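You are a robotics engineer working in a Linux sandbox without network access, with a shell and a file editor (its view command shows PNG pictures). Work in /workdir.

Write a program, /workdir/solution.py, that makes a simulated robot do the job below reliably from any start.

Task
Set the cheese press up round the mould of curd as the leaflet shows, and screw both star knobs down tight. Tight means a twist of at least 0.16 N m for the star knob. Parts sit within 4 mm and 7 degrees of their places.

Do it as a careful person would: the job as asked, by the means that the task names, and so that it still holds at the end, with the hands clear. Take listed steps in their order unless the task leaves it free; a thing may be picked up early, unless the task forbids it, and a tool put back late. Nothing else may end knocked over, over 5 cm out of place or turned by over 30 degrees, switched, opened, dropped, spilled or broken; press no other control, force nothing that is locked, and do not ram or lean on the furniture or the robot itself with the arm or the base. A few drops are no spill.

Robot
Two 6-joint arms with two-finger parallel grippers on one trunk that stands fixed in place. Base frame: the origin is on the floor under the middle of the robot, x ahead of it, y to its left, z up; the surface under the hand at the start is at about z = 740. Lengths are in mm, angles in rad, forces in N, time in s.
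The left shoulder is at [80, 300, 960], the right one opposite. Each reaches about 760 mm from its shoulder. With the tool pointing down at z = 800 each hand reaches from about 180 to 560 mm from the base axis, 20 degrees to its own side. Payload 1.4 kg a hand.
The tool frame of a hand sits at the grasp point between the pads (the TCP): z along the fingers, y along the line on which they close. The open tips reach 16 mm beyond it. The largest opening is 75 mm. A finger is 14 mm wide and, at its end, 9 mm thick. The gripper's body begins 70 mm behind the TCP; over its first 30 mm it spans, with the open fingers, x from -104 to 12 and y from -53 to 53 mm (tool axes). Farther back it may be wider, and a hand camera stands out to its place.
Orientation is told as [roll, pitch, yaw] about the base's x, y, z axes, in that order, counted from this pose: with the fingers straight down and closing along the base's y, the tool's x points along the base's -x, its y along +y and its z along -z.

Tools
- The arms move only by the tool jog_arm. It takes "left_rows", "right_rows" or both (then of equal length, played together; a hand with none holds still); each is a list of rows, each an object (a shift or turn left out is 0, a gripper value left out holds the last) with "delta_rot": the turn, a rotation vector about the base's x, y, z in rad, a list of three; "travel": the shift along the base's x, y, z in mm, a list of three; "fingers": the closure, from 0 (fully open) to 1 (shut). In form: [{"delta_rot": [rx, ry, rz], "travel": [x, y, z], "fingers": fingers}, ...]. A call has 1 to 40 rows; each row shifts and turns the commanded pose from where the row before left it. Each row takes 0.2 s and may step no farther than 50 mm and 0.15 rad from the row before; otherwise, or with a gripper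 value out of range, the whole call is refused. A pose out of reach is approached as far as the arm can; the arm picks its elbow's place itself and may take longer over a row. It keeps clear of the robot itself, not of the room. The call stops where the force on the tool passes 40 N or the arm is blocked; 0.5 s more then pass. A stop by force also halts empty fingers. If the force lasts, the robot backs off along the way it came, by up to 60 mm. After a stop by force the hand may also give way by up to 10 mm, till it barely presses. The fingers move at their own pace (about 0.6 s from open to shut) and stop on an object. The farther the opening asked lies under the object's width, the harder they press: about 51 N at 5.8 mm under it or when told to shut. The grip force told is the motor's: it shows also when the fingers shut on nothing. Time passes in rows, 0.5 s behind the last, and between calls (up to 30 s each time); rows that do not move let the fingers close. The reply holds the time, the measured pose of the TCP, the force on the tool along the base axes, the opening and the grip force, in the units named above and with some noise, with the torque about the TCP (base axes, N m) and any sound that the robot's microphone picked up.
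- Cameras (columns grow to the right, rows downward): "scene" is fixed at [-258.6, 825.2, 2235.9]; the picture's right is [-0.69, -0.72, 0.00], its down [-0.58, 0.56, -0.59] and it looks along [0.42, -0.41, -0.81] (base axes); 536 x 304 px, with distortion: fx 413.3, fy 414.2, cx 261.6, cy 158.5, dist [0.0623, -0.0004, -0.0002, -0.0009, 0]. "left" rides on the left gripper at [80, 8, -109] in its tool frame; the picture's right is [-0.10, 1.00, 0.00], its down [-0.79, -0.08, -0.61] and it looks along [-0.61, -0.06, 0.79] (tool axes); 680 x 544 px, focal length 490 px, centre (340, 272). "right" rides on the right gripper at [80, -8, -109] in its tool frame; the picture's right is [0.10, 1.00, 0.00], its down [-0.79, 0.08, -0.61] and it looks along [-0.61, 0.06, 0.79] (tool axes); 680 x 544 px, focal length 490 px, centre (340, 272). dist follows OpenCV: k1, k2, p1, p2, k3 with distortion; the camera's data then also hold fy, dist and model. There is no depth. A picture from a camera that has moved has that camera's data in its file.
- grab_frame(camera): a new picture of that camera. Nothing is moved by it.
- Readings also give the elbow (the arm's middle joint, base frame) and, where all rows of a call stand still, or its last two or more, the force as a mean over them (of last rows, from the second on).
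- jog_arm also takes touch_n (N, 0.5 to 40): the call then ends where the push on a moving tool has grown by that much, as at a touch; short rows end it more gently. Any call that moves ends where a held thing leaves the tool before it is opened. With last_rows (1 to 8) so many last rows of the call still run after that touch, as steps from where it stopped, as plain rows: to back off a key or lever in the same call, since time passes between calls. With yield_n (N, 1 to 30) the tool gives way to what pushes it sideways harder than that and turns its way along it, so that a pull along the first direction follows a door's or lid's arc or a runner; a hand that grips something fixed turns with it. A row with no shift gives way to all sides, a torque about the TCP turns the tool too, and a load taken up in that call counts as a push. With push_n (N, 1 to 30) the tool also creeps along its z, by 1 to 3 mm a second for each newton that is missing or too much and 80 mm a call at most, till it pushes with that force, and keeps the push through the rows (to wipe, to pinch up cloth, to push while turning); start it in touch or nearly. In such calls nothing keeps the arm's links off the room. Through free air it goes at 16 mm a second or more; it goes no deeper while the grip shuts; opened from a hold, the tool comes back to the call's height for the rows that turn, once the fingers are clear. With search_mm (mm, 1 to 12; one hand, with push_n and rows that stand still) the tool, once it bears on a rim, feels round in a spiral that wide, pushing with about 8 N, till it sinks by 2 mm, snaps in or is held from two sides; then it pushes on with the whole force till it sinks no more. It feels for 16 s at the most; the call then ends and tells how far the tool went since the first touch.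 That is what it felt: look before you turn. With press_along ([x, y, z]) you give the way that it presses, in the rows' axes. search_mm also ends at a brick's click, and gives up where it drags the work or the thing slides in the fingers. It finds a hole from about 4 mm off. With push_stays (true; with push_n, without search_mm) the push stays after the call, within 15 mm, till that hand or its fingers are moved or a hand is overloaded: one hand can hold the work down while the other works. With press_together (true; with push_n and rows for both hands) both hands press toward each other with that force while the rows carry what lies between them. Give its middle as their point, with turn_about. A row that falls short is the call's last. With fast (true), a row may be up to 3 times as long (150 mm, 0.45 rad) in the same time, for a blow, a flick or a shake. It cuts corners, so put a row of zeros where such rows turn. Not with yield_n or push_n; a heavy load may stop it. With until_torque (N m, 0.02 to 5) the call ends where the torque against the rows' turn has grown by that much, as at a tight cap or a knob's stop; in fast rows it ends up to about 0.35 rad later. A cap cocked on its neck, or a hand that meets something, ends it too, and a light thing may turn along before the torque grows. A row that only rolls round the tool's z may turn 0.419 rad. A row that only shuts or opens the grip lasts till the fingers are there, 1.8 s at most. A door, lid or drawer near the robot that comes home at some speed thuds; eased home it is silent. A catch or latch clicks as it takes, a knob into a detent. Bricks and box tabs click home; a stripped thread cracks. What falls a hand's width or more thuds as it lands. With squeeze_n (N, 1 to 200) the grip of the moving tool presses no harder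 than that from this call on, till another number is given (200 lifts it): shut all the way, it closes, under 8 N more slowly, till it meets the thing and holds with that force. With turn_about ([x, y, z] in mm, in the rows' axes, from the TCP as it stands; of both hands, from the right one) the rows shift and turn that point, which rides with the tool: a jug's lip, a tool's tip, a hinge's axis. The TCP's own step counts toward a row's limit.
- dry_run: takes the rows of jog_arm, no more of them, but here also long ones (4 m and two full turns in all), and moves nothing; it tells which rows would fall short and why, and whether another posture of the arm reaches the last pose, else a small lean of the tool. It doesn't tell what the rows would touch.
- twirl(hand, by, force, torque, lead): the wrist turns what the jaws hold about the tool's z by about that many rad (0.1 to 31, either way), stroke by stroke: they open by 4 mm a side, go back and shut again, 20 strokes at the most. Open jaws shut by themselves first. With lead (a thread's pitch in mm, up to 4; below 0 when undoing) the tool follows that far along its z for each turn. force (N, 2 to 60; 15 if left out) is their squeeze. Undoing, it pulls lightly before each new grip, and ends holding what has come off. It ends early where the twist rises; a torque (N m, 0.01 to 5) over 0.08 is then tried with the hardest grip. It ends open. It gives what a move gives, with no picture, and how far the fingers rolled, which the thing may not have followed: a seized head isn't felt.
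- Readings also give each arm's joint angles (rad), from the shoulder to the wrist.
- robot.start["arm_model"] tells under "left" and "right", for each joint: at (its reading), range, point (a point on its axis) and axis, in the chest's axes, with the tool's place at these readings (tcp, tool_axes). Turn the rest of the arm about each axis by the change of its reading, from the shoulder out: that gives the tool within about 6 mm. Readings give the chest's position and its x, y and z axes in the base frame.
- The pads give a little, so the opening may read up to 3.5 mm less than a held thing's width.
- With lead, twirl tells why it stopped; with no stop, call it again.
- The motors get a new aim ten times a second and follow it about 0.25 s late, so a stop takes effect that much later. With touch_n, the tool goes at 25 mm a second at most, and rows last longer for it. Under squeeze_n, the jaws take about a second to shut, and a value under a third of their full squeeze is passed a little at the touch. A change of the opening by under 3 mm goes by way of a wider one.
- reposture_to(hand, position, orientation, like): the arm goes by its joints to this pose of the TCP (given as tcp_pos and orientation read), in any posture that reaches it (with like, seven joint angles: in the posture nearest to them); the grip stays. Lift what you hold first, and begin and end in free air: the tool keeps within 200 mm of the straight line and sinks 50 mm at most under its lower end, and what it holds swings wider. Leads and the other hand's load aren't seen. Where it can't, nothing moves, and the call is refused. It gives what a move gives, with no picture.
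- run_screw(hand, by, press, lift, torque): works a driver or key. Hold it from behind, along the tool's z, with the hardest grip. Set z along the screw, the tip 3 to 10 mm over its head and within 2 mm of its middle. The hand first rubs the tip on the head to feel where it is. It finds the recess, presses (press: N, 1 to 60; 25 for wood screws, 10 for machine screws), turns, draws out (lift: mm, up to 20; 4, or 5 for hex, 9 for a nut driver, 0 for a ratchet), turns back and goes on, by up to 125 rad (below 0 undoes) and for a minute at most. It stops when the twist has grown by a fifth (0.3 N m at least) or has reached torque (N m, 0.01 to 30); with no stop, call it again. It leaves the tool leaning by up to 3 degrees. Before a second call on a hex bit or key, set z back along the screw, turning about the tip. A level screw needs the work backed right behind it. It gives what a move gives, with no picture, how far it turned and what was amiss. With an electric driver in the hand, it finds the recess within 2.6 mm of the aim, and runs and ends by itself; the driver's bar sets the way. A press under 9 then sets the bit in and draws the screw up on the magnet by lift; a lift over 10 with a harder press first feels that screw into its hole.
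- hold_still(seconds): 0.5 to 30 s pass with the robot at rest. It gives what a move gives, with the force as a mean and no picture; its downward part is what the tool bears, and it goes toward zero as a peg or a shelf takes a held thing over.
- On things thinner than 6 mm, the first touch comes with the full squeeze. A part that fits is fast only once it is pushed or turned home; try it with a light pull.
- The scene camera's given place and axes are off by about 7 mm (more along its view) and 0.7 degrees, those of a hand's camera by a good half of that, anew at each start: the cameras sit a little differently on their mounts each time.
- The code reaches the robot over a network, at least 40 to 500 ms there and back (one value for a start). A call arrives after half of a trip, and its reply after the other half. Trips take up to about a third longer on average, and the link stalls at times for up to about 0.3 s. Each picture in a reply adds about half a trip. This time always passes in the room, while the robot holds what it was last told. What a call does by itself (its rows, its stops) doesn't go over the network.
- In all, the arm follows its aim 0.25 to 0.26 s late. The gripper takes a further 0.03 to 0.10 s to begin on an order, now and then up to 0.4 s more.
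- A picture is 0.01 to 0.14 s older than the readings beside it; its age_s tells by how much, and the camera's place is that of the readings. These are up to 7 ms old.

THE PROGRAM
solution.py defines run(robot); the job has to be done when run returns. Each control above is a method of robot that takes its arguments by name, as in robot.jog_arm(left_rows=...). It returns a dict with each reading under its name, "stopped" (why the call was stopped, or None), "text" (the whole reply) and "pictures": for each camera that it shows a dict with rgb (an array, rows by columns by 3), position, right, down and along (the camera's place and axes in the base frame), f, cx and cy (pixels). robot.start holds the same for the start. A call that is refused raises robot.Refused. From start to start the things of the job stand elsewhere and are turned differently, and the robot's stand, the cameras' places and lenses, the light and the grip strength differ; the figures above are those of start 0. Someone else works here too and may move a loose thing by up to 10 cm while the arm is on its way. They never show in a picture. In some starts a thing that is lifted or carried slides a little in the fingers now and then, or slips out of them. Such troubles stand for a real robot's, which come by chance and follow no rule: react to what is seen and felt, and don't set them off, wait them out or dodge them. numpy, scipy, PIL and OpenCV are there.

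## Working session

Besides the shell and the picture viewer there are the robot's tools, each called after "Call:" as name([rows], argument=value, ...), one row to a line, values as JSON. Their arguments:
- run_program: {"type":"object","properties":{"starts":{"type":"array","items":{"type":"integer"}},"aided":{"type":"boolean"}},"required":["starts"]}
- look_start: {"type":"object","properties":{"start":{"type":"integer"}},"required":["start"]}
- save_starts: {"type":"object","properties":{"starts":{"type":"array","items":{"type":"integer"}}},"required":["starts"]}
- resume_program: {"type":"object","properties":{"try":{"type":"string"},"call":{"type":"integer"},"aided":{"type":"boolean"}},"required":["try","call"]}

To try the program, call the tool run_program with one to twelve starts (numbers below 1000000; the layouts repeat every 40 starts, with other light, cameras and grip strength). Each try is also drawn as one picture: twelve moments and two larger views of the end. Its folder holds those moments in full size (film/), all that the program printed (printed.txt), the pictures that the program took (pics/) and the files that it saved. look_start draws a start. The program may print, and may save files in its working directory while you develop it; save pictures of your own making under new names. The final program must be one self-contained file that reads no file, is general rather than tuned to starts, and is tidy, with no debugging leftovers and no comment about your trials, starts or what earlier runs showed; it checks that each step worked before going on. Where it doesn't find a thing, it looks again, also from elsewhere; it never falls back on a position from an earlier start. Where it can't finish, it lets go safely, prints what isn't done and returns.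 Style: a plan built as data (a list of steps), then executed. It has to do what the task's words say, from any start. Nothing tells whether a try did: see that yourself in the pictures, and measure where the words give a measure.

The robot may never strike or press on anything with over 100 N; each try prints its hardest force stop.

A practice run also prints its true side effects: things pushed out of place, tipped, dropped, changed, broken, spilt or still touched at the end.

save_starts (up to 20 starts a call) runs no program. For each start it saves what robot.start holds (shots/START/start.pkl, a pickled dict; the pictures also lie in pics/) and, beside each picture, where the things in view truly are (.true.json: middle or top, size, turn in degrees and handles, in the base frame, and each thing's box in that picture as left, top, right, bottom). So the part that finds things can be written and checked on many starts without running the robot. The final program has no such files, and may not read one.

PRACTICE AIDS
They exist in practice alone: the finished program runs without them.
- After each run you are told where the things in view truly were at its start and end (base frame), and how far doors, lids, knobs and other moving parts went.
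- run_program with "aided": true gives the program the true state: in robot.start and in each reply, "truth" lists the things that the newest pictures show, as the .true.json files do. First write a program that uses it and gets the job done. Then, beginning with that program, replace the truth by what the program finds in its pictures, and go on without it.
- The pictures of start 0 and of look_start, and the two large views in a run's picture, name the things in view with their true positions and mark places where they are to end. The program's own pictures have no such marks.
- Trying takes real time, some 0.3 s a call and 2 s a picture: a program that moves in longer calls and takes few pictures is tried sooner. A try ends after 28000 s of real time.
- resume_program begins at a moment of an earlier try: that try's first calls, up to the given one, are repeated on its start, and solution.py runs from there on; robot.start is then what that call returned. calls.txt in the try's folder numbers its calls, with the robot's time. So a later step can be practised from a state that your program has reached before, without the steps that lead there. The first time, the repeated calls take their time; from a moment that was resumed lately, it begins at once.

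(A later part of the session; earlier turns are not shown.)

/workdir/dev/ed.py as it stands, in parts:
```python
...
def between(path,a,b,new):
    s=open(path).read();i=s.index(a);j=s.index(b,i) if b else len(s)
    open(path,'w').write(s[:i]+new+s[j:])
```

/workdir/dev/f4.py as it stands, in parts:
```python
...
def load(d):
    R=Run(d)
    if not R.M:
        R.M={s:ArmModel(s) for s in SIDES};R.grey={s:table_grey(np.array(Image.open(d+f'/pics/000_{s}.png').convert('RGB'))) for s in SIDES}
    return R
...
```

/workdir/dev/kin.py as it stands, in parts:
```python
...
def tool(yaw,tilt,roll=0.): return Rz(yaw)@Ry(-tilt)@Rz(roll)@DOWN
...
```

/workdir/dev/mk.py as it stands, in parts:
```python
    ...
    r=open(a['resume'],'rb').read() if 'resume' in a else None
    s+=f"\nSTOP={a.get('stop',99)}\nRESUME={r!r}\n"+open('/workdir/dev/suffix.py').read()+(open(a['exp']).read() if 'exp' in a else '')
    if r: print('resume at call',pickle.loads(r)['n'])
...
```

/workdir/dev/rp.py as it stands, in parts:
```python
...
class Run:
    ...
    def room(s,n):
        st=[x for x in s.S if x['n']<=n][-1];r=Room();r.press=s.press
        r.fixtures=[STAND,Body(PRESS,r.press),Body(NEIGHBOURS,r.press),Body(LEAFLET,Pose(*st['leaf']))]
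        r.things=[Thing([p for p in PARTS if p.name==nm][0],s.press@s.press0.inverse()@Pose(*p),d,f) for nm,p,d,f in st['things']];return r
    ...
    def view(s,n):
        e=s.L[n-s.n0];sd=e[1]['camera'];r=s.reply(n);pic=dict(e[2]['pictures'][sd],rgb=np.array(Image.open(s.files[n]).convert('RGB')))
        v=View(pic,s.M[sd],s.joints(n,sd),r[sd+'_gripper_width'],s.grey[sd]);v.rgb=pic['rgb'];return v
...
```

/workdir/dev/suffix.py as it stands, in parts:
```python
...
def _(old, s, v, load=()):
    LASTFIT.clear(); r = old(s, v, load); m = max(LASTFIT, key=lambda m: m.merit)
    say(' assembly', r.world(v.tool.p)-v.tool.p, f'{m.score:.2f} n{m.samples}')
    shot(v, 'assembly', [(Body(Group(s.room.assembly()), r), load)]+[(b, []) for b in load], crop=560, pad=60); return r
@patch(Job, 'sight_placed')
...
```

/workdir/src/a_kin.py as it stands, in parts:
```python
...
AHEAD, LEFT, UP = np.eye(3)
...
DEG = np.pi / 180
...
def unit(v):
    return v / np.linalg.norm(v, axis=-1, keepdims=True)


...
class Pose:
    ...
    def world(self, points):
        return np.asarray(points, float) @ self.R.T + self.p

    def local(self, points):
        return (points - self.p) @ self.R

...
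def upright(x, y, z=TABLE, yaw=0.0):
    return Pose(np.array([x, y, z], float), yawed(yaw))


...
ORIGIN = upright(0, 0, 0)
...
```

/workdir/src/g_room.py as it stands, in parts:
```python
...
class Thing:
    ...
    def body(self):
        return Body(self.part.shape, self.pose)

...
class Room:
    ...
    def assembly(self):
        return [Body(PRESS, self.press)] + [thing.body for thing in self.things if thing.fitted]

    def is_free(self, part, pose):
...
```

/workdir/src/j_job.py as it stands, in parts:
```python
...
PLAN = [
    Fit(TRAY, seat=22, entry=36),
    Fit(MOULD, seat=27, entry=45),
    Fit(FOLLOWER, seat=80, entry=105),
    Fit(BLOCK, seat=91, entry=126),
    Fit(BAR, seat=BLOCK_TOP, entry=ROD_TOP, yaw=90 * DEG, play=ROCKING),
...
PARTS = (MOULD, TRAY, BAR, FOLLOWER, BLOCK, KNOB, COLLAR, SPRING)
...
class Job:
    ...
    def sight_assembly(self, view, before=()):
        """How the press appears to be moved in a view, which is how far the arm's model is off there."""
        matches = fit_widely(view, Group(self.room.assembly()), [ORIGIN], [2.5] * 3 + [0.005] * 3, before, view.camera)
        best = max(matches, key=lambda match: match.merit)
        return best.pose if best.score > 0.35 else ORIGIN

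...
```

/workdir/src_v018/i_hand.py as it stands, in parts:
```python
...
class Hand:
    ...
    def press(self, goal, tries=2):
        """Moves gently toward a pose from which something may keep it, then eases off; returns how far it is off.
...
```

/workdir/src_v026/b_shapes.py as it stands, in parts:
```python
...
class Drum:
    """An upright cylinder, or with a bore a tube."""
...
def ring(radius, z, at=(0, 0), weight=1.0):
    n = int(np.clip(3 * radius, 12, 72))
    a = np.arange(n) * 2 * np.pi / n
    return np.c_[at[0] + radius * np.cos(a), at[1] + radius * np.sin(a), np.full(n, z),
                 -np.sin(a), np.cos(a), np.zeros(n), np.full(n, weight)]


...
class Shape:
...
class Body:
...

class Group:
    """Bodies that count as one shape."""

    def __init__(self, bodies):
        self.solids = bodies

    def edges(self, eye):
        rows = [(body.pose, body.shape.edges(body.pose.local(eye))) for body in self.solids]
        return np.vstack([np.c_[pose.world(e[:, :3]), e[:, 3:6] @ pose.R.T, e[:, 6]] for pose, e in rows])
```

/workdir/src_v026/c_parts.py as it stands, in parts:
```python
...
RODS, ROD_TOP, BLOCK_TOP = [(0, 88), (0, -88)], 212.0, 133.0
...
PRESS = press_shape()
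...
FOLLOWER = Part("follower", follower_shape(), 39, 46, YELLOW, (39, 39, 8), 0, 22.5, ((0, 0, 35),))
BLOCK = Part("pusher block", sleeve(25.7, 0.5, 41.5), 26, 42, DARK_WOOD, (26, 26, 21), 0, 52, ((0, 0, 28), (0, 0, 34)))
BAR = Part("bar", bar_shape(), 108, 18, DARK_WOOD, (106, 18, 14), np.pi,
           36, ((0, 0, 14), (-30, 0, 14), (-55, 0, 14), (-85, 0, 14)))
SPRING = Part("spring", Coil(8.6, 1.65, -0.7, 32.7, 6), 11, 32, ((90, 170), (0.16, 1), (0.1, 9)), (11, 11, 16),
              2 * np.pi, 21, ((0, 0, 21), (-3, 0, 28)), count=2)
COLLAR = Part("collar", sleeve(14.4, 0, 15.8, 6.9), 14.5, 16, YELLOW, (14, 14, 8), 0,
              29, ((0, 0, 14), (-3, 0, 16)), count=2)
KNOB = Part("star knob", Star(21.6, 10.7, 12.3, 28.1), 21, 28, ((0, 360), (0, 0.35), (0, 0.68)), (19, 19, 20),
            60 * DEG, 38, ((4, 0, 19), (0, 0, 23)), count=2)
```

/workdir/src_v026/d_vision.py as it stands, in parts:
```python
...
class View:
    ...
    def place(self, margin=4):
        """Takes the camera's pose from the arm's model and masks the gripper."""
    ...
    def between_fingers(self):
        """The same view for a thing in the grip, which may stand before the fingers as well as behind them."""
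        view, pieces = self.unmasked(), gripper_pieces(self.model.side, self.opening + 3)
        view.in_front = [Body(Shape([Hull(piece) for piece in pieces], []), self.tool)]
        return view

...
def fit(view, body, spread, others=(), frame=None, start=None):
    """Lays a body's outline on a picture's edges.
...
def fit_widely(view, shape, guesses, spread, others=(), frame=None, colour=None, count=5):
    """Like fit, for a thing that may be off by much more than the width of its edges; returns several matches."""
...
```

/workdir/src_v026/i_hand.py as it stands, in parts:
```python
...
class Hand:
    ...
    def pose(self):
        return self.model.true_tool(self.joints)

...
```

View /workdir/dev/m1.png

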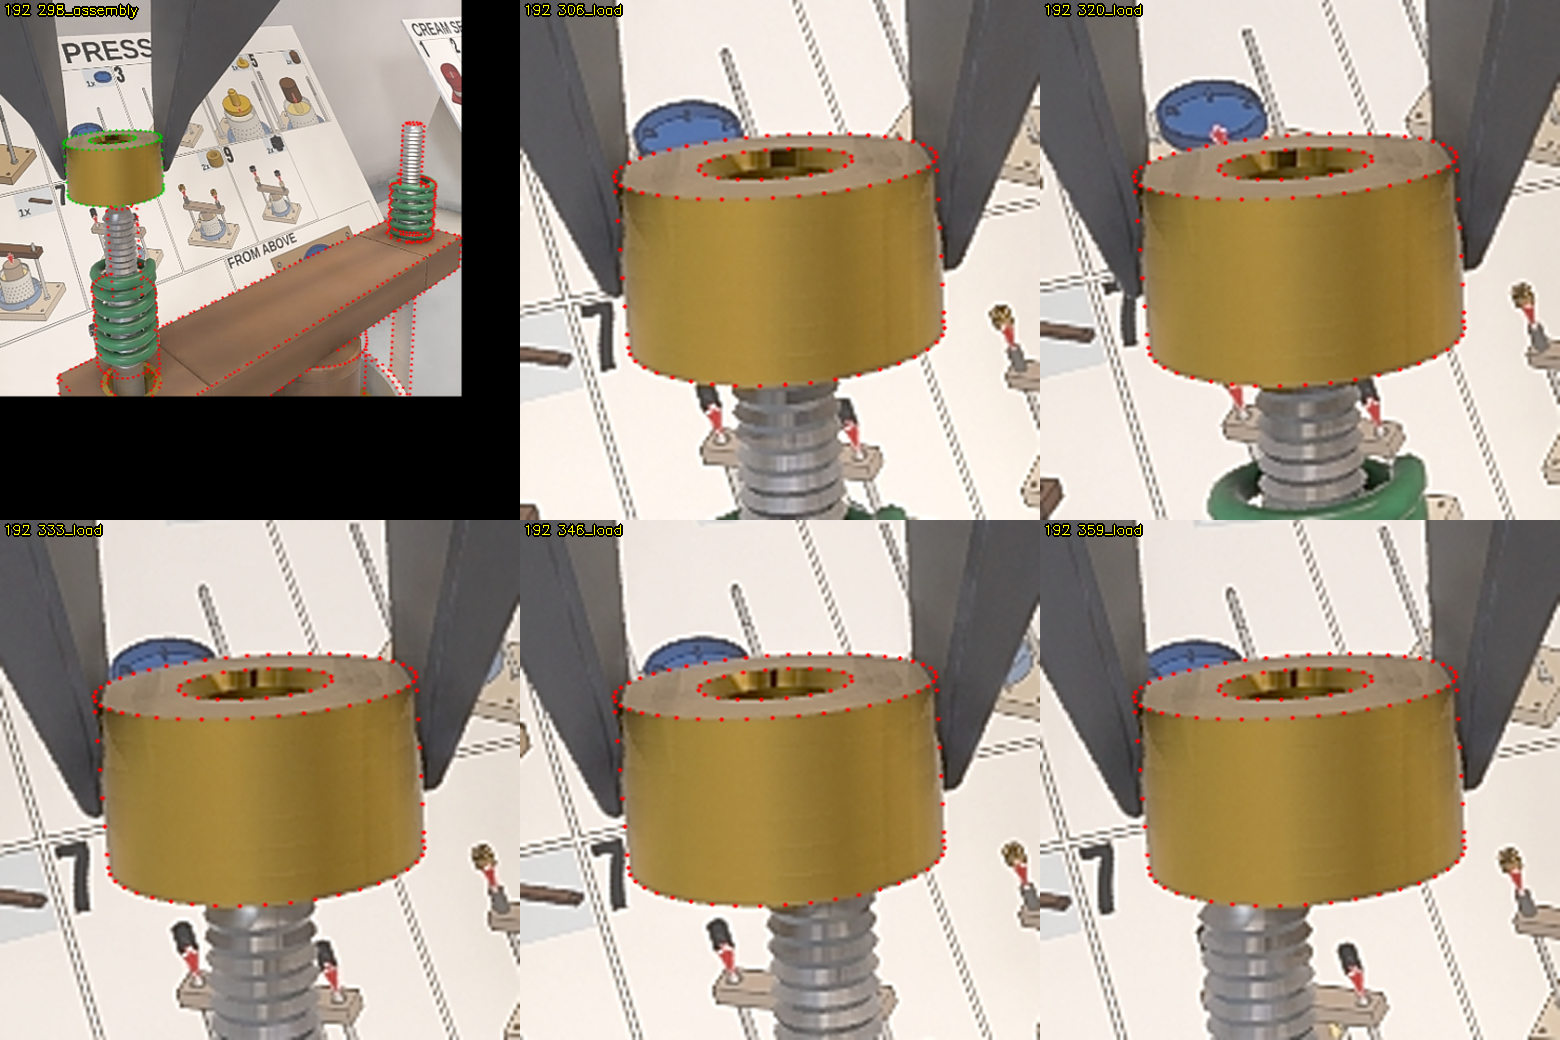

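```bash
cd /workdir && cat > dev/g1.py <<'E'
import glob,re,collections,sys
S=collections.defaultdict(list)
for f in sorted(glob.glob(f'runs/{sys.argv[1]}_*/lines.txt')):
    seq=[];part=None;last=None
    for l in open(f):
        m=re.match(r'\[(\d+)\] lined (.*) \((.*)\) \[',l)
        if m:
            if m[3]=='0, 0':
                seq=[];S[m[2]].append((f[5:17],m[1],seq,l.split(']')[-1].strip()))
            seq.append(m[3])
        if 'does not go in' in l or 'does not catch' in l: seq.append('FAIL')
for p,v in S.items():
    print(p,len(v),dict(collections.Counter(s[2][-1] for s in v)))
    if len(sys.argv)>2:
        for s in v:
            if len(s[2])>1: print('    ',s[0],s[1],s[2][-1],s[3])
E
python dev/g1.py '02[45]'; echo; python dev/g1.py 026 v;  python dev/g1.py '02[45]' v | grep -A30 "^spring"
```

```text
whey tray 24 {'0, 0': 23, '3, 0': 1}
mould 24 {'0, 0': 24}
follower 24 {'0, 0': 23, '-2.5, 0': 1}
pusher block 24 {'0, 0': 24}
bar 26 {'3, 0': 2, '0, 0': 21, 'FAIL': 2, '-2.5, 0': 1}
spring 48 {'0, 0': 43, '-2.5, 0': 3, '3, 0': 2}
collar 48 {'0, 0': 46, '-2.5, 0': 2}
star knob 49 {'0, 0': 25, '-2.5, 0': 21, '0, 3': 2, 'FAIL': 1}

whey tray 11 {'0, 0': 10, '3, 0': 1}
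     026_start181 67 3, 0 tilt 53 head 22
mould 10 {'0, 0': 10}
follower 10 {'0, 0': 10}
pusher block 10 {'0, 0': 10}
bar 10 {'0, 0': 8, '-2.5, 0': 2}
     026_start163 190 -2.5, 0 tilt 36 head 91
     026_start186 173 -2.5, 0 tilt 47 head -90
spring 21 {'0, 0': 20, 'FAIL': 1}
     026_start181 316 FAIL tilt 35 head 5
collar 21 {'-2.5, 0': 3, '0, 0': 17, 'FAIL': 1}
     026_start161 286 -2.5, 0 tilt 34 head -20
     026_start163 329 -2.5, 0 tilt 25 head 41
     026_start178 337 -2.5, 0 tilt 35 head 20
     026_start192 298 FAIL tilt 42 head -30
star knob 20 {'0, 0': 19, '-2.5, 0': 1}
     026_start171 368 -2.5, 0 tilt 43 head 52
spring 48 {'0, 0': 43, '-2.5, 0': 3, '3, 0': 2}
     024_start125 248 -2.5, 0 tilt 42 head -45
     024_start130 238 3, 0 tilt 25 head 21
     024_start143 223 -2.5, 0 tilt 50 head 66
     025_start144 213 3, 0 tilt 35 head 40
     025_start156 206 -2.5, 0 tilt 44 head 45
collar 48 {'0, 0': 46, '-2.5, 0': 2}
     024_start153 270 -2.5, 0 tilt 41 head 50
     025_start142 258 -2.5, 0 tilt 42 head -20
star knob 49 {'0, 0': 25, '-2.5, 0': 21, '0, 3': 2, 'FAIL': 1}
     024_start122 376 -2.5, 0 tilt 42 head 75
     024_start124 361 -2.5, 0 tilt 42 head 52
     024_start125 342 -2.5, 0 tilt 43 head 82
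     024_start127 368 -2.5, 0 tilt 42 head 67
     024_start127 446 -2.5, 0 tilt 42 head 52
     024_start128 371 -2.5, 0 tilt 42 head 60
     024_start130 367 0, 3 tilt 43 head 0
     024_start130 447 -2.5, 0 tilt 47 head 60
     024_start131 384 -2.5, 0 tilt 42 head 52
     024_start133 370 -2.5, 0 tilt 42 head 60
     024_start134 358 -2.5, 0 tilt 42 head 75
     024_start134 404 -2.5, 0 tilt 43 head 60
     024_start143 356 -2.5, 0 tilt 42 head 90
     024_start143 397 -2.5, 0 tilt 42 head 75
     025_start137 338 -2.5, 0 tilt 47 head 82
     025_start138 505 -2.5, 0 tilt 42 head 52
     025_start144 415 -2.5, 0 tilt 47 head 60
     025_start146 517 FAIL tilt 42 head 67
     025_start146 614 -2.5, 0 tilt 47 head 60
     025_start149 402 -2.5, 0 tilt 42 head 67
     025_start152 522 -2.5, 0 tilt 42 head 52
```

```bash
cd /workdir && cat dev/f2.py; cat dev/f1.py
```

```text
from rp import *
import re
C=[]
for d in sorted(glob.glob('/workdir/runs/025*')+glob.glob('/workdir/runs/024*'))[::int(sys.argv[1])]:
    R=Run(d);L=open(d+'/lines.txt').read().split('\n');fresh=False
    for l in L:
        if ' lined star' in l: fresh=True
        m=re.search(r'\[(\d+)\] placed star knob was.* seen \[(.*?)\] y(\S+)',l)
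        if m and fresh:
            fresh=False;n=int(m[1]);p=np.array(m[2].split(),float);room=R.room(n);v=R.view(n).between_fingers()
            g=room.press@upright(*p,float(m[3])*DEG)
            ms=fit_widely(v,Group(room.assembly()),[ORIGIN],[2.5]*3+[.005]*3,[Body(KNOB.shape,g)],v.camera);sh=max(ms,key=lambda m:m.merit).pose
            oth=[Body(b.shape,sh@b.pose) for b in room.assembly()]
            C.append((v,sh@g,oth,(sh@room.press).world([0,np.sign(p[1])*88,210])))
for a in [(21.6,10.7,12.3,28.1),(21.6,10.65,12.4,28.2),(21.5,10.7,12.2,28.1)]:
    S=Star(*a);O=[]
    for v,g,oth,true in C:
        m=max(fit_widely(v,S,[g],[2.5,2.5,3,.03,.03,.1],oth),key=lambda m:m.merit);u=unit(np.cross(v.tool.R[:,1],UP));e=m.pose.p-true
        O.append([e@u,e@np.cross(UP,u),e[2],m.score])
    O=np.array(O);print(a,len(O),np.median(O,0),O.std(0),O[:,3].mean().round(3),flush=True)
"""replay the bar's in-hand matches with old and new shape"""
from rp import *
import re
class Slender(Shape):
    def edges(self, eye):
        sight = self.marks[:, :3] - eye
        spans = np.cumsum(np.linalg.norm(np.cross(self.marks[:, 3:6], sight), axis=1) / (sight ** 2).sum(1))
        return self.marks[np.searchsorted(spans, np.linspace(0, spans[-1], N, endpoint=False))]
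N=400
def circ(r,z,at): 
    p=ring(r,z,at)[:,:3];return path(np.vstack([p,p[:1]]),1.1)
def new_shape():
    bar = Box((-106, -17.8, 0), (106, 17.8, 17.7))
    return Slender([bar], [bar.edges(1)] + [circ(r, 17.7, at[::-1]) for at in RODS for r in (9.7, 7.8)])
OLD=new_shape();NEW=BAR.shape
def episodes(d):
    L=open(d+'/lines.txt').read().split('\n');E=[];cur=None;m=None
    for l in L:
        if not l.startswith('['): continue
        n=int(l[1:l.index(']')])
        if ' plan ' in l: cur=None;m=None;grip=l if 'plan bar' in l else None
        elif ' match bar' in l: m=l
        elif re.search(r'open . 0 ->',l) and m and cur is None:
            x=re.search(r'bar \[(.*?)\] y(\S+)',m);p=[float(a) for a in x[1].split()]
            cur=dict(n=n,pose=upright(*p,float(x[2])*DEG),loads=[],grip=grip,side='left' if 'open l' in l else 'right');E.append(cur)
        elif '  load shift' in l and cur: cur['loads'].append(n)
    return E
def sight(view,held,others,part=BAR):
    pose, frame = view.tool @ held, Pose(view.tool.world(PAD), view.tool.R)
    match = match_part(view, part, [pose], [3, 0.8, 3, 0.02, 0.05, 0.02], others, frame)
    if not match or match.score < 0.65:
        guesses = all_ways_round(part, pose.shifted(-UP * 5))
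        slid = match_part(view, part, guesses, [8, 1, 8, 0.03, 0.2, 0.03], others, frame)
        match = slid if slid and (not match or slid.score > match.score + 0.06) else match
    return (view.tool.inverse() @ match.pose,match) if match else (held,None)
if __name__=='__main__':
  I=[];T=[]
  for d in sorted(sum([glob.glob(f'/workdir/runs/{a}*') for a in sys.argv[1:]],[])):
    R=Run(d)
    for e in episodes(d):
        sd=e['side'];tool=R.M[sd].true_tool(R.joints(e['n'],sd));h0=tool.inverse()@e['pose']
        print(d[-12:],e['n'],e['grip'].split('l0.0')[-1][:34]);room=R.room(e['n']);oth=room.in_sight()
        oth=[b for b in oth if b.shape is not BAR.shape and b.shape is not OLD and b.shape is not NEW]
        for nm,S in (('old',OLD),('new',NEW)):
            BAR.shape=S;h=h0;out=[]
            for k,n in enumerate(e['loads'][:4]):
                v=R.view(n).between_fingers();h,m=sight(v,h,oth)
                r=h0.inverse()@h;a=r.world([[-88,0,9],[88,0,9]])-[[-88,0,9],[88,0,9]]
                out.append(f"{a[0,0]:+.1f} y{a[0,1]:+.1f},{a[1,1]:+.1f} z{a[0,2]:+.1f},{a[1,2]:+.1f} ({m.score if m else 0:.2f})")
                if nm=='new' and k==1: I.append(draw(v,[Body(S,v.tool@h)],crop=390,others=oth));T.append(f'{d[-3:]} {n}')
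            print('   ',nm,' | '.join(out),flush=True)
  mont(I[:16],4,'/workdir/dev/m1.png',1,T[:16])
```

```bash
cd /workdir && cat > dev/g2.py <<'E'
"""depth bias of close-up fits on the table: free fit, height of the part against that of the others"""
from rp import *
import re,collections
O=collections.defaultdict(list)
for d in sorted(glob.glob('/workdir/runs/02[456]*'))[::int(sys.argv[1])]:
    if not glob.glob(d+'/state5.pkl'): continue
    R=Run(d);L=open(d+'/lines.txt').read().split('\n');m=None
    for l in L:
        x=re.search(r'\[(\d+)\]  match (.*?) \[(.*?)\] y(\S+)',l)
        if x and 'REJ' not in l: m=x
        if re.search(r'open . 0 ->',l) and m:
            part=[p for p in PARTS if p.name==m[2]][0];n=int(m[1]);pose=upright(*np.array(m[3].split(),float),float(m[4])*DEG);m=None
            if part in(COLLAR,SPRING,KNOB,FOLLOWER,BLOCK) and pose.p[2]<750:
                v=R.view(n).between_fingers();f=fit(v,Body(part.shape,pose),[5,5,5,.003,.003,.1*(part.period>0)],start=pose)
                ray=unit(f.pose.p-v.camera.p);O[part.name].append([(f.pose.p[2]-740)/-ray[2],f.score])
for k,v in O.items():
    v=np.array(v);print(k,len(v),'too near by',np.median(v[:,0]).round(2),v[:,0].mean().round(2),v[:,0].std().round(2),v[:,1].mean().round(2))
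E
cat > dev/g3.py <<'E'
from rp import *
import re
class Weighted(Group):
    w=1
    def edges(self, eye):
        rows = [(body, body.shape.edges(body.pose.local(eye))) for body in self.solids]
        return np.vstack([np.c_[b.pose.world(e[:, :3]), e[:, 3:6] @ b.pose.R.T, e[:, 6]*(self.wp if b.shape is PRESS else self.w)] for b, e in rows])
def rod(at):
    dr=Drum(4.6,160,ROD_TOP,at=at);return Shape([dr],[ring(3.3,ROD_TOP,at,.5)],[dr])
VAR=[(1,1),(1,.4),(2.5,1),(1.5,.3)]
O=[]
for d in sorted(glob.glob('/workdir/runs/02[456]*'))[int(sys.argv[1])::2]:
    if not glob.glob(d+'/state5.pkl'): continue
    R=Run(d);L=open(d+'/lines.txt').read().split('\n');k=0;cnt=0
    for l in L:
        if ' STATE ' in l: k=int(l.split()[-1]);cnt=0
        x=re.search(r'\[(\d+)\] lined (spring|collar|star knob)',l)
        if x and cnt<2:
            cnt+=1;n=int(x[1]);room=R.room(n);v=R.view(n).between_fingers();st=PLAN[k];top=room.press.world([*st.at,ROD_TOP])
            ld=[Body(st.part.bulk,Pose(top+UP*3,np.eye(3)))];row=[];u=unit(np.cross(v.tool.R[:,1],UP));w=np.cross(UP,u);u*=np.sign(u@v.tool.R[:,2])
            for wp,wl in VAR:
                G=Weighted(room.assembly());G.wp,G.w=wp,wl
                b=max(fit_widely(v,G,[ORIGIN],[2.5]*3+[.005]*3,ld,v.camera),key=lambda m:m.merit);row.append([(b.pose.world(top)-top)@u,(b.pose.world(top)-top)@w,(b.pose.world(top)-top)[2],b.score])
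            oth=[Body(x.shape,b.pose@x.pose) for x in room.assembly()[1:]]+ld
            r=max(fit_widely(v,rod(st.at),[b.pose@room.press],[.3,2.5,.3,1e-4,1e-4,1e-4],oth,Pose(top,np.c_[np.cross(w,UP),w,UP])),key=lambda m:m.merit)
            lat=(r.pose.world([*st.at,ROD_TOP])-top)@w;row=np.array(row);row[:,1]-=lat
            O.append((d[-12:],n,k,row,r.score));print(d[-12:],n,k,'lat',row[:,1].round(1),'depth',row[:,0].round(1),'sc',row[:,3].round(2),round(r.score,2),flush=True)
pickle.dump(O,open(f'/workdir/dev/g3_{sys.argv[1]}.pkl','wb'))
E
cd dev; export OMP_NUM_THREADS=1; (python g3.py 0 > o1.txt 2>&1 &) ; python g2.py 1; timeout 500 python g3.py 1 > o2.txt 2>&1; wc -l o1.txt o2.txt
```

```text
follower 34 too near by 2.72 3.12 2.76 0.75
pusher block 34 too near by 1.12 0.98 2.4 0.8
spring 69 too near by 0.76 1.06 2.65 0.74
collar 71 too near by 3.14 3.46 3.19 0.87
star knob 72 too near by 2.84 3.35 3.78 0.83
  118 o1.txt
  111 o2.txt
  229 total
```

```bash
cd /workdir/dev; sleep 20; cat > g4.py <<'E'
import pickle,numpy as np
np.set_printoptions(linewidth=200,suppress=True,precision=2)
O=pickle.load(open('g3_0.pkl','rb'))+pickle.load(open('g3_1.pkl','rb'))
for nm,ks in (('spring',(5,6)),('collar',(7,8)),('knob',(9,10))):
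    A=np.array([o[3] for o in O if o[2] in ks]);print(nm,len(A))
    print('  lat rms',np.sqrt((A[:,:,1]**2).mean(0)),'>1:',(np.abs(A[:,:,1])>1).sum(0),'>2:',(np.abs(A[:,:,1])>2).sum(0))
    print('  depth mean',A[:,:,0].mean(0),'std',A[:,:,0].std(0),'z',A[:,:,2].mean(0),A[:,:,2].std(0),'score',A[:,:,3].mean(0),A[:,:,3].min(0))
for o in O:
    if np.abs(o[3][:,1]).max()>1.3 or np.ptp(o[3][:,0])>1.8: print(o[:3],'lat',o[3][:,1].round(1),'dep',o[3][:,0].round(1),'sc',o[3][:,3],round(o[4],2))
E
python g4.py; grep "192 " o1.txt o2.txt | head -20
```

```text
o1.txt:026_start192 238 5 lat [0.5 0.5 0.5 0.5] depth [-0.2 -0.4 -0.5 -0.4] sc [0.59 0.61 0.62 0.63] 0.5
o1.txt:026_start192 266 6 lat [0. 0. 0. 0.] depth [0.4 0.3 0.3 0.3] sc [0.61 0.65 0.65 0.7 ] 0.91
o1.txt:026_start192 298 7 lat [-1.4 -1.3 -1.4  0. ] depth [1.5 1.9 2.  0.3] sc [0.57 0.56 0.56 0.58] 0.5
o1.txt:026_start192 312 7 lat [-1.4 -1.3 -1.5  0.1] depth [1.9 1.9 2.1 0.1] sc [0.58 0.57 0.59 0.6 ] 0.55
o1.txt:026_start192 422 8 lat [0.2 0.  0.1 0. ] depth [1.5 1.1 1.5 0.9] sc [0.6  0.55 0.61 0.61] 0.8
o1.txt:026_start192 452 9 lat [0.9 0.8 0.8 0.7] depth [0.6 0.3 0.5 0.1] sc [0.68 0.7  0.68 0.67] 0.75
o1.txt:026_start192 482 10 lat [0.3 0.3 0.3 0.3] depth [1.4 1.2 1.1 0.5] sc [0.63 0.62 0.63 0.64] 0.68Traceback (most recent call last):
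  File "/workdir/dev/g4.py", line 3, in <module>
    O=pickle.load(open('g3_0.pkl','rb'))+pickle.load(open('g3_1.pkl','rb'))
                                                     ~~~~^^^^^^^^^^^^^^^^^
FileNotFoundError: [Errno 2] No such file or directory: 'g3_1.pkl'
```

```bash
cd /workdir/dev; tail -3 o2.txt; cat > g4.py <<'E'
import re,numpy as np
np.set_printoptions(linewidth=200,suppress=True,precision=2)
O=[]
for l in open('o1.txt').readlines()+open('o2.txt').readlines():
    g=re.findall(r'\[(.*?)\]',l)
    if len(g)==3: O.append((l.split()[:3],np.array([x.split() for x in g],float),l.split()[-1]))
for nm,ks in (('spring',(5,6)),('collar',(7,8)),('knob',(9,10))):
    A=np.array([o[1] for o in O if int(o[0][2]) in ks]);print(nm,len(A))
    print('  lat rms',np.sqrt((A[:,0]**2).mean(0)),'>1:',(np.abs(A[:,0])>1).sum(0),'>2:',(np.abs(A[:,0])>2).sum(0))
    print('  depth mean',A[:,1].mean(0),'std',A[:,1].std(0),'score',A[:,2].mean(0),A[:,2].min(0))
for o in O:
    if np.abs(o[1][0]).max()>1.3 or np.ptp(o[1][1])>1.6: print(o[0],*o[1],o[2])
E
python g4.py
```

```text
026_start181 442 7 lat [-0.1 -0.  -0.  -0. ] depth [ 0.1  0.2 -0.1 -0.1] sc [0.81 0.78 0.79 0.79] 0.77
026_start181 471 8 lat [-1.2 -1.1 -1.1 -1.1] depth [-0.3  0.6  0.6  0.6] sc [0.34 0.38 0.39 0.42] 0.71
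026_start181 499 9 lat [0.6 0.6 0.6 0.6] depth [-0.1  0.  -0.1  0.1] sc [0.77 0.73 0.74 0.69] 0.7
spring 72
  lat rms [1.57 1.42 1.17 1.04] >1: [9 7 7 5] >2: [7 5 5 3]
  depth mean [ 0.15 -0.01 -0.01 -0.05] std [0.69 0.62 0.86 0.67] score [0.66 0.66 0.68 0.68] [0.38 0.39 0.53 0.51]
collar 72
  lat rms [1.12 0.86 0.85 0.74] >1: [21 11 11  5] >2: [6 3 2 2]
  depth mean [0.63 0.4  0.57 0.3 ] std [0.86 0.75 0.87 0.63] score [0.58 0.57 0.59 0.61] [0.31 0.38 0.38 0.38]
knob 89
  lat rms [1.12 0.69 1.11 0.41] >1: [4 3 3 1] >2: [2 2 2 0]
  depth mean [0.5  0.47 0.46 0.42] std [0.88 0.63 0.88 0.56] score [0.64 0.61 0.63 0.59] [0.48 0.27 0.45 0.26]
['024_start122', '260', '6'] [-0. -0. -0. -0.] [ 0.   0.  -1.7 -0. ] [0.54 0.56 0.63 0.57] 0.54
['024_start122', '318', '8'] [ 2.1  0.4 -0.   0.1] [ 1.4  0.  -0.3 -0.7] [0.54 0.53 0.56 0.57] 0.78
['024_start122', '390', '10'] [0.7 0.1 0.8 0.1] [2.1 0.5 2.2 0.4] [0.66 0.59 0.66 0.61] 0.47
['024_start131', '249', '5'] [2.9 3.4 2.7 3.4] [ 0.5 -0.4  0.8 -0.5] [0.59 0.57 0.59 0.58] 0.57
['024_start131', '329', '8'] [1.3 0.  1.1 0. ] [2.3 0.1 2.2 0. ] [0.55 0.53 0.58 0.59] 0.66
['024_start134', '277', '6'] [2.5 1.6 1.6 1.6] [ 0.2 -0.8 -0.7 -0.9] [0.71 0.71 0.71 0.71] 0.58
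['024_start143', '328', '8'] [ 0.5  0.   0.1 -0. ] [ 1.8 -0.2  0.7 -0.5] [0.59 0.57 0.59 0.62] 0.66
['025_start137', '213', '5'] [0.9 2.6 2.5 2.6] [2.5 0.5 0.7 0.5] [0.66 0.62 0.65 0.64] 0.59
['025_start137', '272', '7'] [2.3 2.5 2.5 2.6] [0.8 0.5 0.6 0.4] [0.62 0.64 0.64 0.66] 0.67
['026_start163', '329', '8'] [1.7 0.8 1.7 0.9] [ 1.7 -0.2  1.9  0. ] [0.63 0.51 0.62 0.53] 0.66
['026_start163', '341', '8'] [1.8 1.7 1.7 1.8] [1.6 1.5 1.7 1.4] [0.65 0.61 0.63 0.6 ] 0.67
['026_start178', '337', '8'] [2.9 0.  0.1 0. ] [0.4 0.1 0.2 0. ] [0.37 0.42 0.42 0.5 ] 0.64
['026_start178', '350', '8'] [2.8 0.3 0.2 0. ] [-0.1  0.1  0.1 -0.1] [0.31 0.41 0.42 0.5 ] 0.68
['026_start192', '298', '7'] [-1.4 -1.3 -1.4  0. ] [1.5 1.9 2.  0.3] [0.57 0.56 0.56 0.58] 0.5
['026_start192', '312', '7'] [-1.4 -1.3 -1.5  0.1] [1.9 1.9 2.1 0.1] [0.58 0.57 0.59 0.6 ] 0.55
['024_start124', '332', '9'] [-0.5 -0.7 -0.5 -0.6] [-1.3  0.3 -1.4  0.3] [0.8  0.58 0.77 0.62] 0.77
['024_start127', '446', '10'] [-0. -0.  0.  0.] [ 1.3  1.  -0.7 -0.1] [0.51 0.5  0.51 0.52] 0.48
['024_start130', '209', '5'] [7.8 7.8 0.1 0.5] [-0.2 -0.2  1.2  0.3] [0.38 0.39 0.72 0.51] 0.81
['024_start130', '238', '6'] [4.1 0.7 0.7 0.7] [ 0.1 -2.2 -2.3 -2.2] [0.5  0.56 0.55 0.58] 0.62
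['024_start130', '252', '6'] [4.3 0.9 4.5 0.9] [ 0.  -2.  -0.1 -2.1] [0.58 0.54 0.57 0.57] 0.68
['024_start130', '338', '8'] [-4.1 -4.  -4.1 -4. ] [0.8 0.8 0.9 0.8] [0.4  0.38 0.38 0.38] 0.6
['024_start130', '367', '9'] [-6.6 -2.3 -6.6  0. ] [1.5 0.5 1.5 0.5] [0.54 0.29 0.53 0.29] 0.38
['024_start130', '384', '9'] [-6.8 -4.2 -6.7 -0. ] [1.7 0.6 0.9 0.5] [0.48 0.27 0.45 0.26] 0.35
['024_start153', '311', '8'] [2.3 2.2 2.  1.7] [0.9 0.9 0.8 0.1] [0.69 0.67 0.7  0.65] 0.63
['025_start138', '390', '6'] [-7. -7. -7. -7.] [0.3 0.2 0.3 0.2] [0.51 0.54 0.53 0.54] 0.56
['025_start142', '230', '6'] [-1.5  0.   0.1  0. ] [-0.4  0.8  1.1  0.7] [0.71 0.7  0.71 0.72] 0.81
['025_start154', '235', '6'] [2.  1.9 2.  2. ] [0.9 0.3 0.4 0.3] [0.7  0.62 0.62 0.64] 0.66
['025_start158', '392', '8'] [1.4 1.1 0.9 0.9] [ 0.2 -0.2 -0.6 -0.5] [0.48 0.52 0.52 0.56] 0.63
['026_start161', '327', '8'] [1.5 1.  1.  1. ] [0.3 0.2 0.2 0.2] [0.47 0.52 0.52 0.55] 0.65
['026_start166', '306', '8'] [-0.8 -1.8 -0.3 -0.3] [-1.4 -2.3 -0.8 -0.5] [0.66 0.62 0.64 0.63] 0.59
['026_start181', '316', '6'] [ 0.2 -2.3 -2.4  0.3] [-0.3 -0.2 -0.5 -0.3] [0.73 0.63 0.63 0.83] 0.51
['026_start181', '332', '6'] [-2.4  0.   0.   0.2] [-0.2 -0.  -0.2 -0.3] [0.73 0.67 0.69 0.81] 0.68
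```

```bash
cd /workdir && python - <<'E'
from dev.ed import sub, between
between('src/b_shapes.py','class Group:',None,'''class Group:
    """Bodies that count as one shape, each with its own weight."""

    def __init__(self, bodies, weights):
        self.solids, self.weights = bodies, weights

    def edges(self, eye):
        rows = []
        for body, weight in zip(self.solids, self.weights):
            own = body.shape.edges(body.pose.local(eye))
            rows.append(np.c_[body.pose.world(own[:, :3]), own[:, 3:6] @ body.pose.R.T, own[:, 6] * weight])
        return np.vstack(rows)
''')
sub('src/g_room.py',("""        return [Body(PRESS, self.press)] + [thing.body for thing in self.things if thing.fitted]
""",'''        """The press with all that is fitted. What sits on the rods has play, and so tells less about its place."""
        fitted = [thing for thing in self.things if thing.fitted]
        weights = [0.3 if thing.part in (BAR, SPRING, COLLAR, KNOB) else 1 for thing in fitted]
        return Group([Body(PRESS, self.press)] + [thing.body for thing in fitted], [1.5] + weights)
'''))
sub('src/j_job.py',("Group(self.room.assembly())","self.room.assembly()"))
sub('dev/suffix.py',("Group(s.room.assembly())","s.room.assembly()"))
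E
tail -5 src/b_shapes.py; head -3 src/c_parts.py; python dev/mk.py
```

```text
        rows = []
        for body, weight in zip(self.solids, self.weights):
            own = body.shape.edges(body.pose.local(eye))
            rows.append(np.c_[body.pose.world(own[:, :3]), own[:, 3:6] @ body.pose.R.T, own[:, 6] * weight])
        return np.vstack(rows)


# ---------------------------------------------------------------- the gripper, the press and its parts
```

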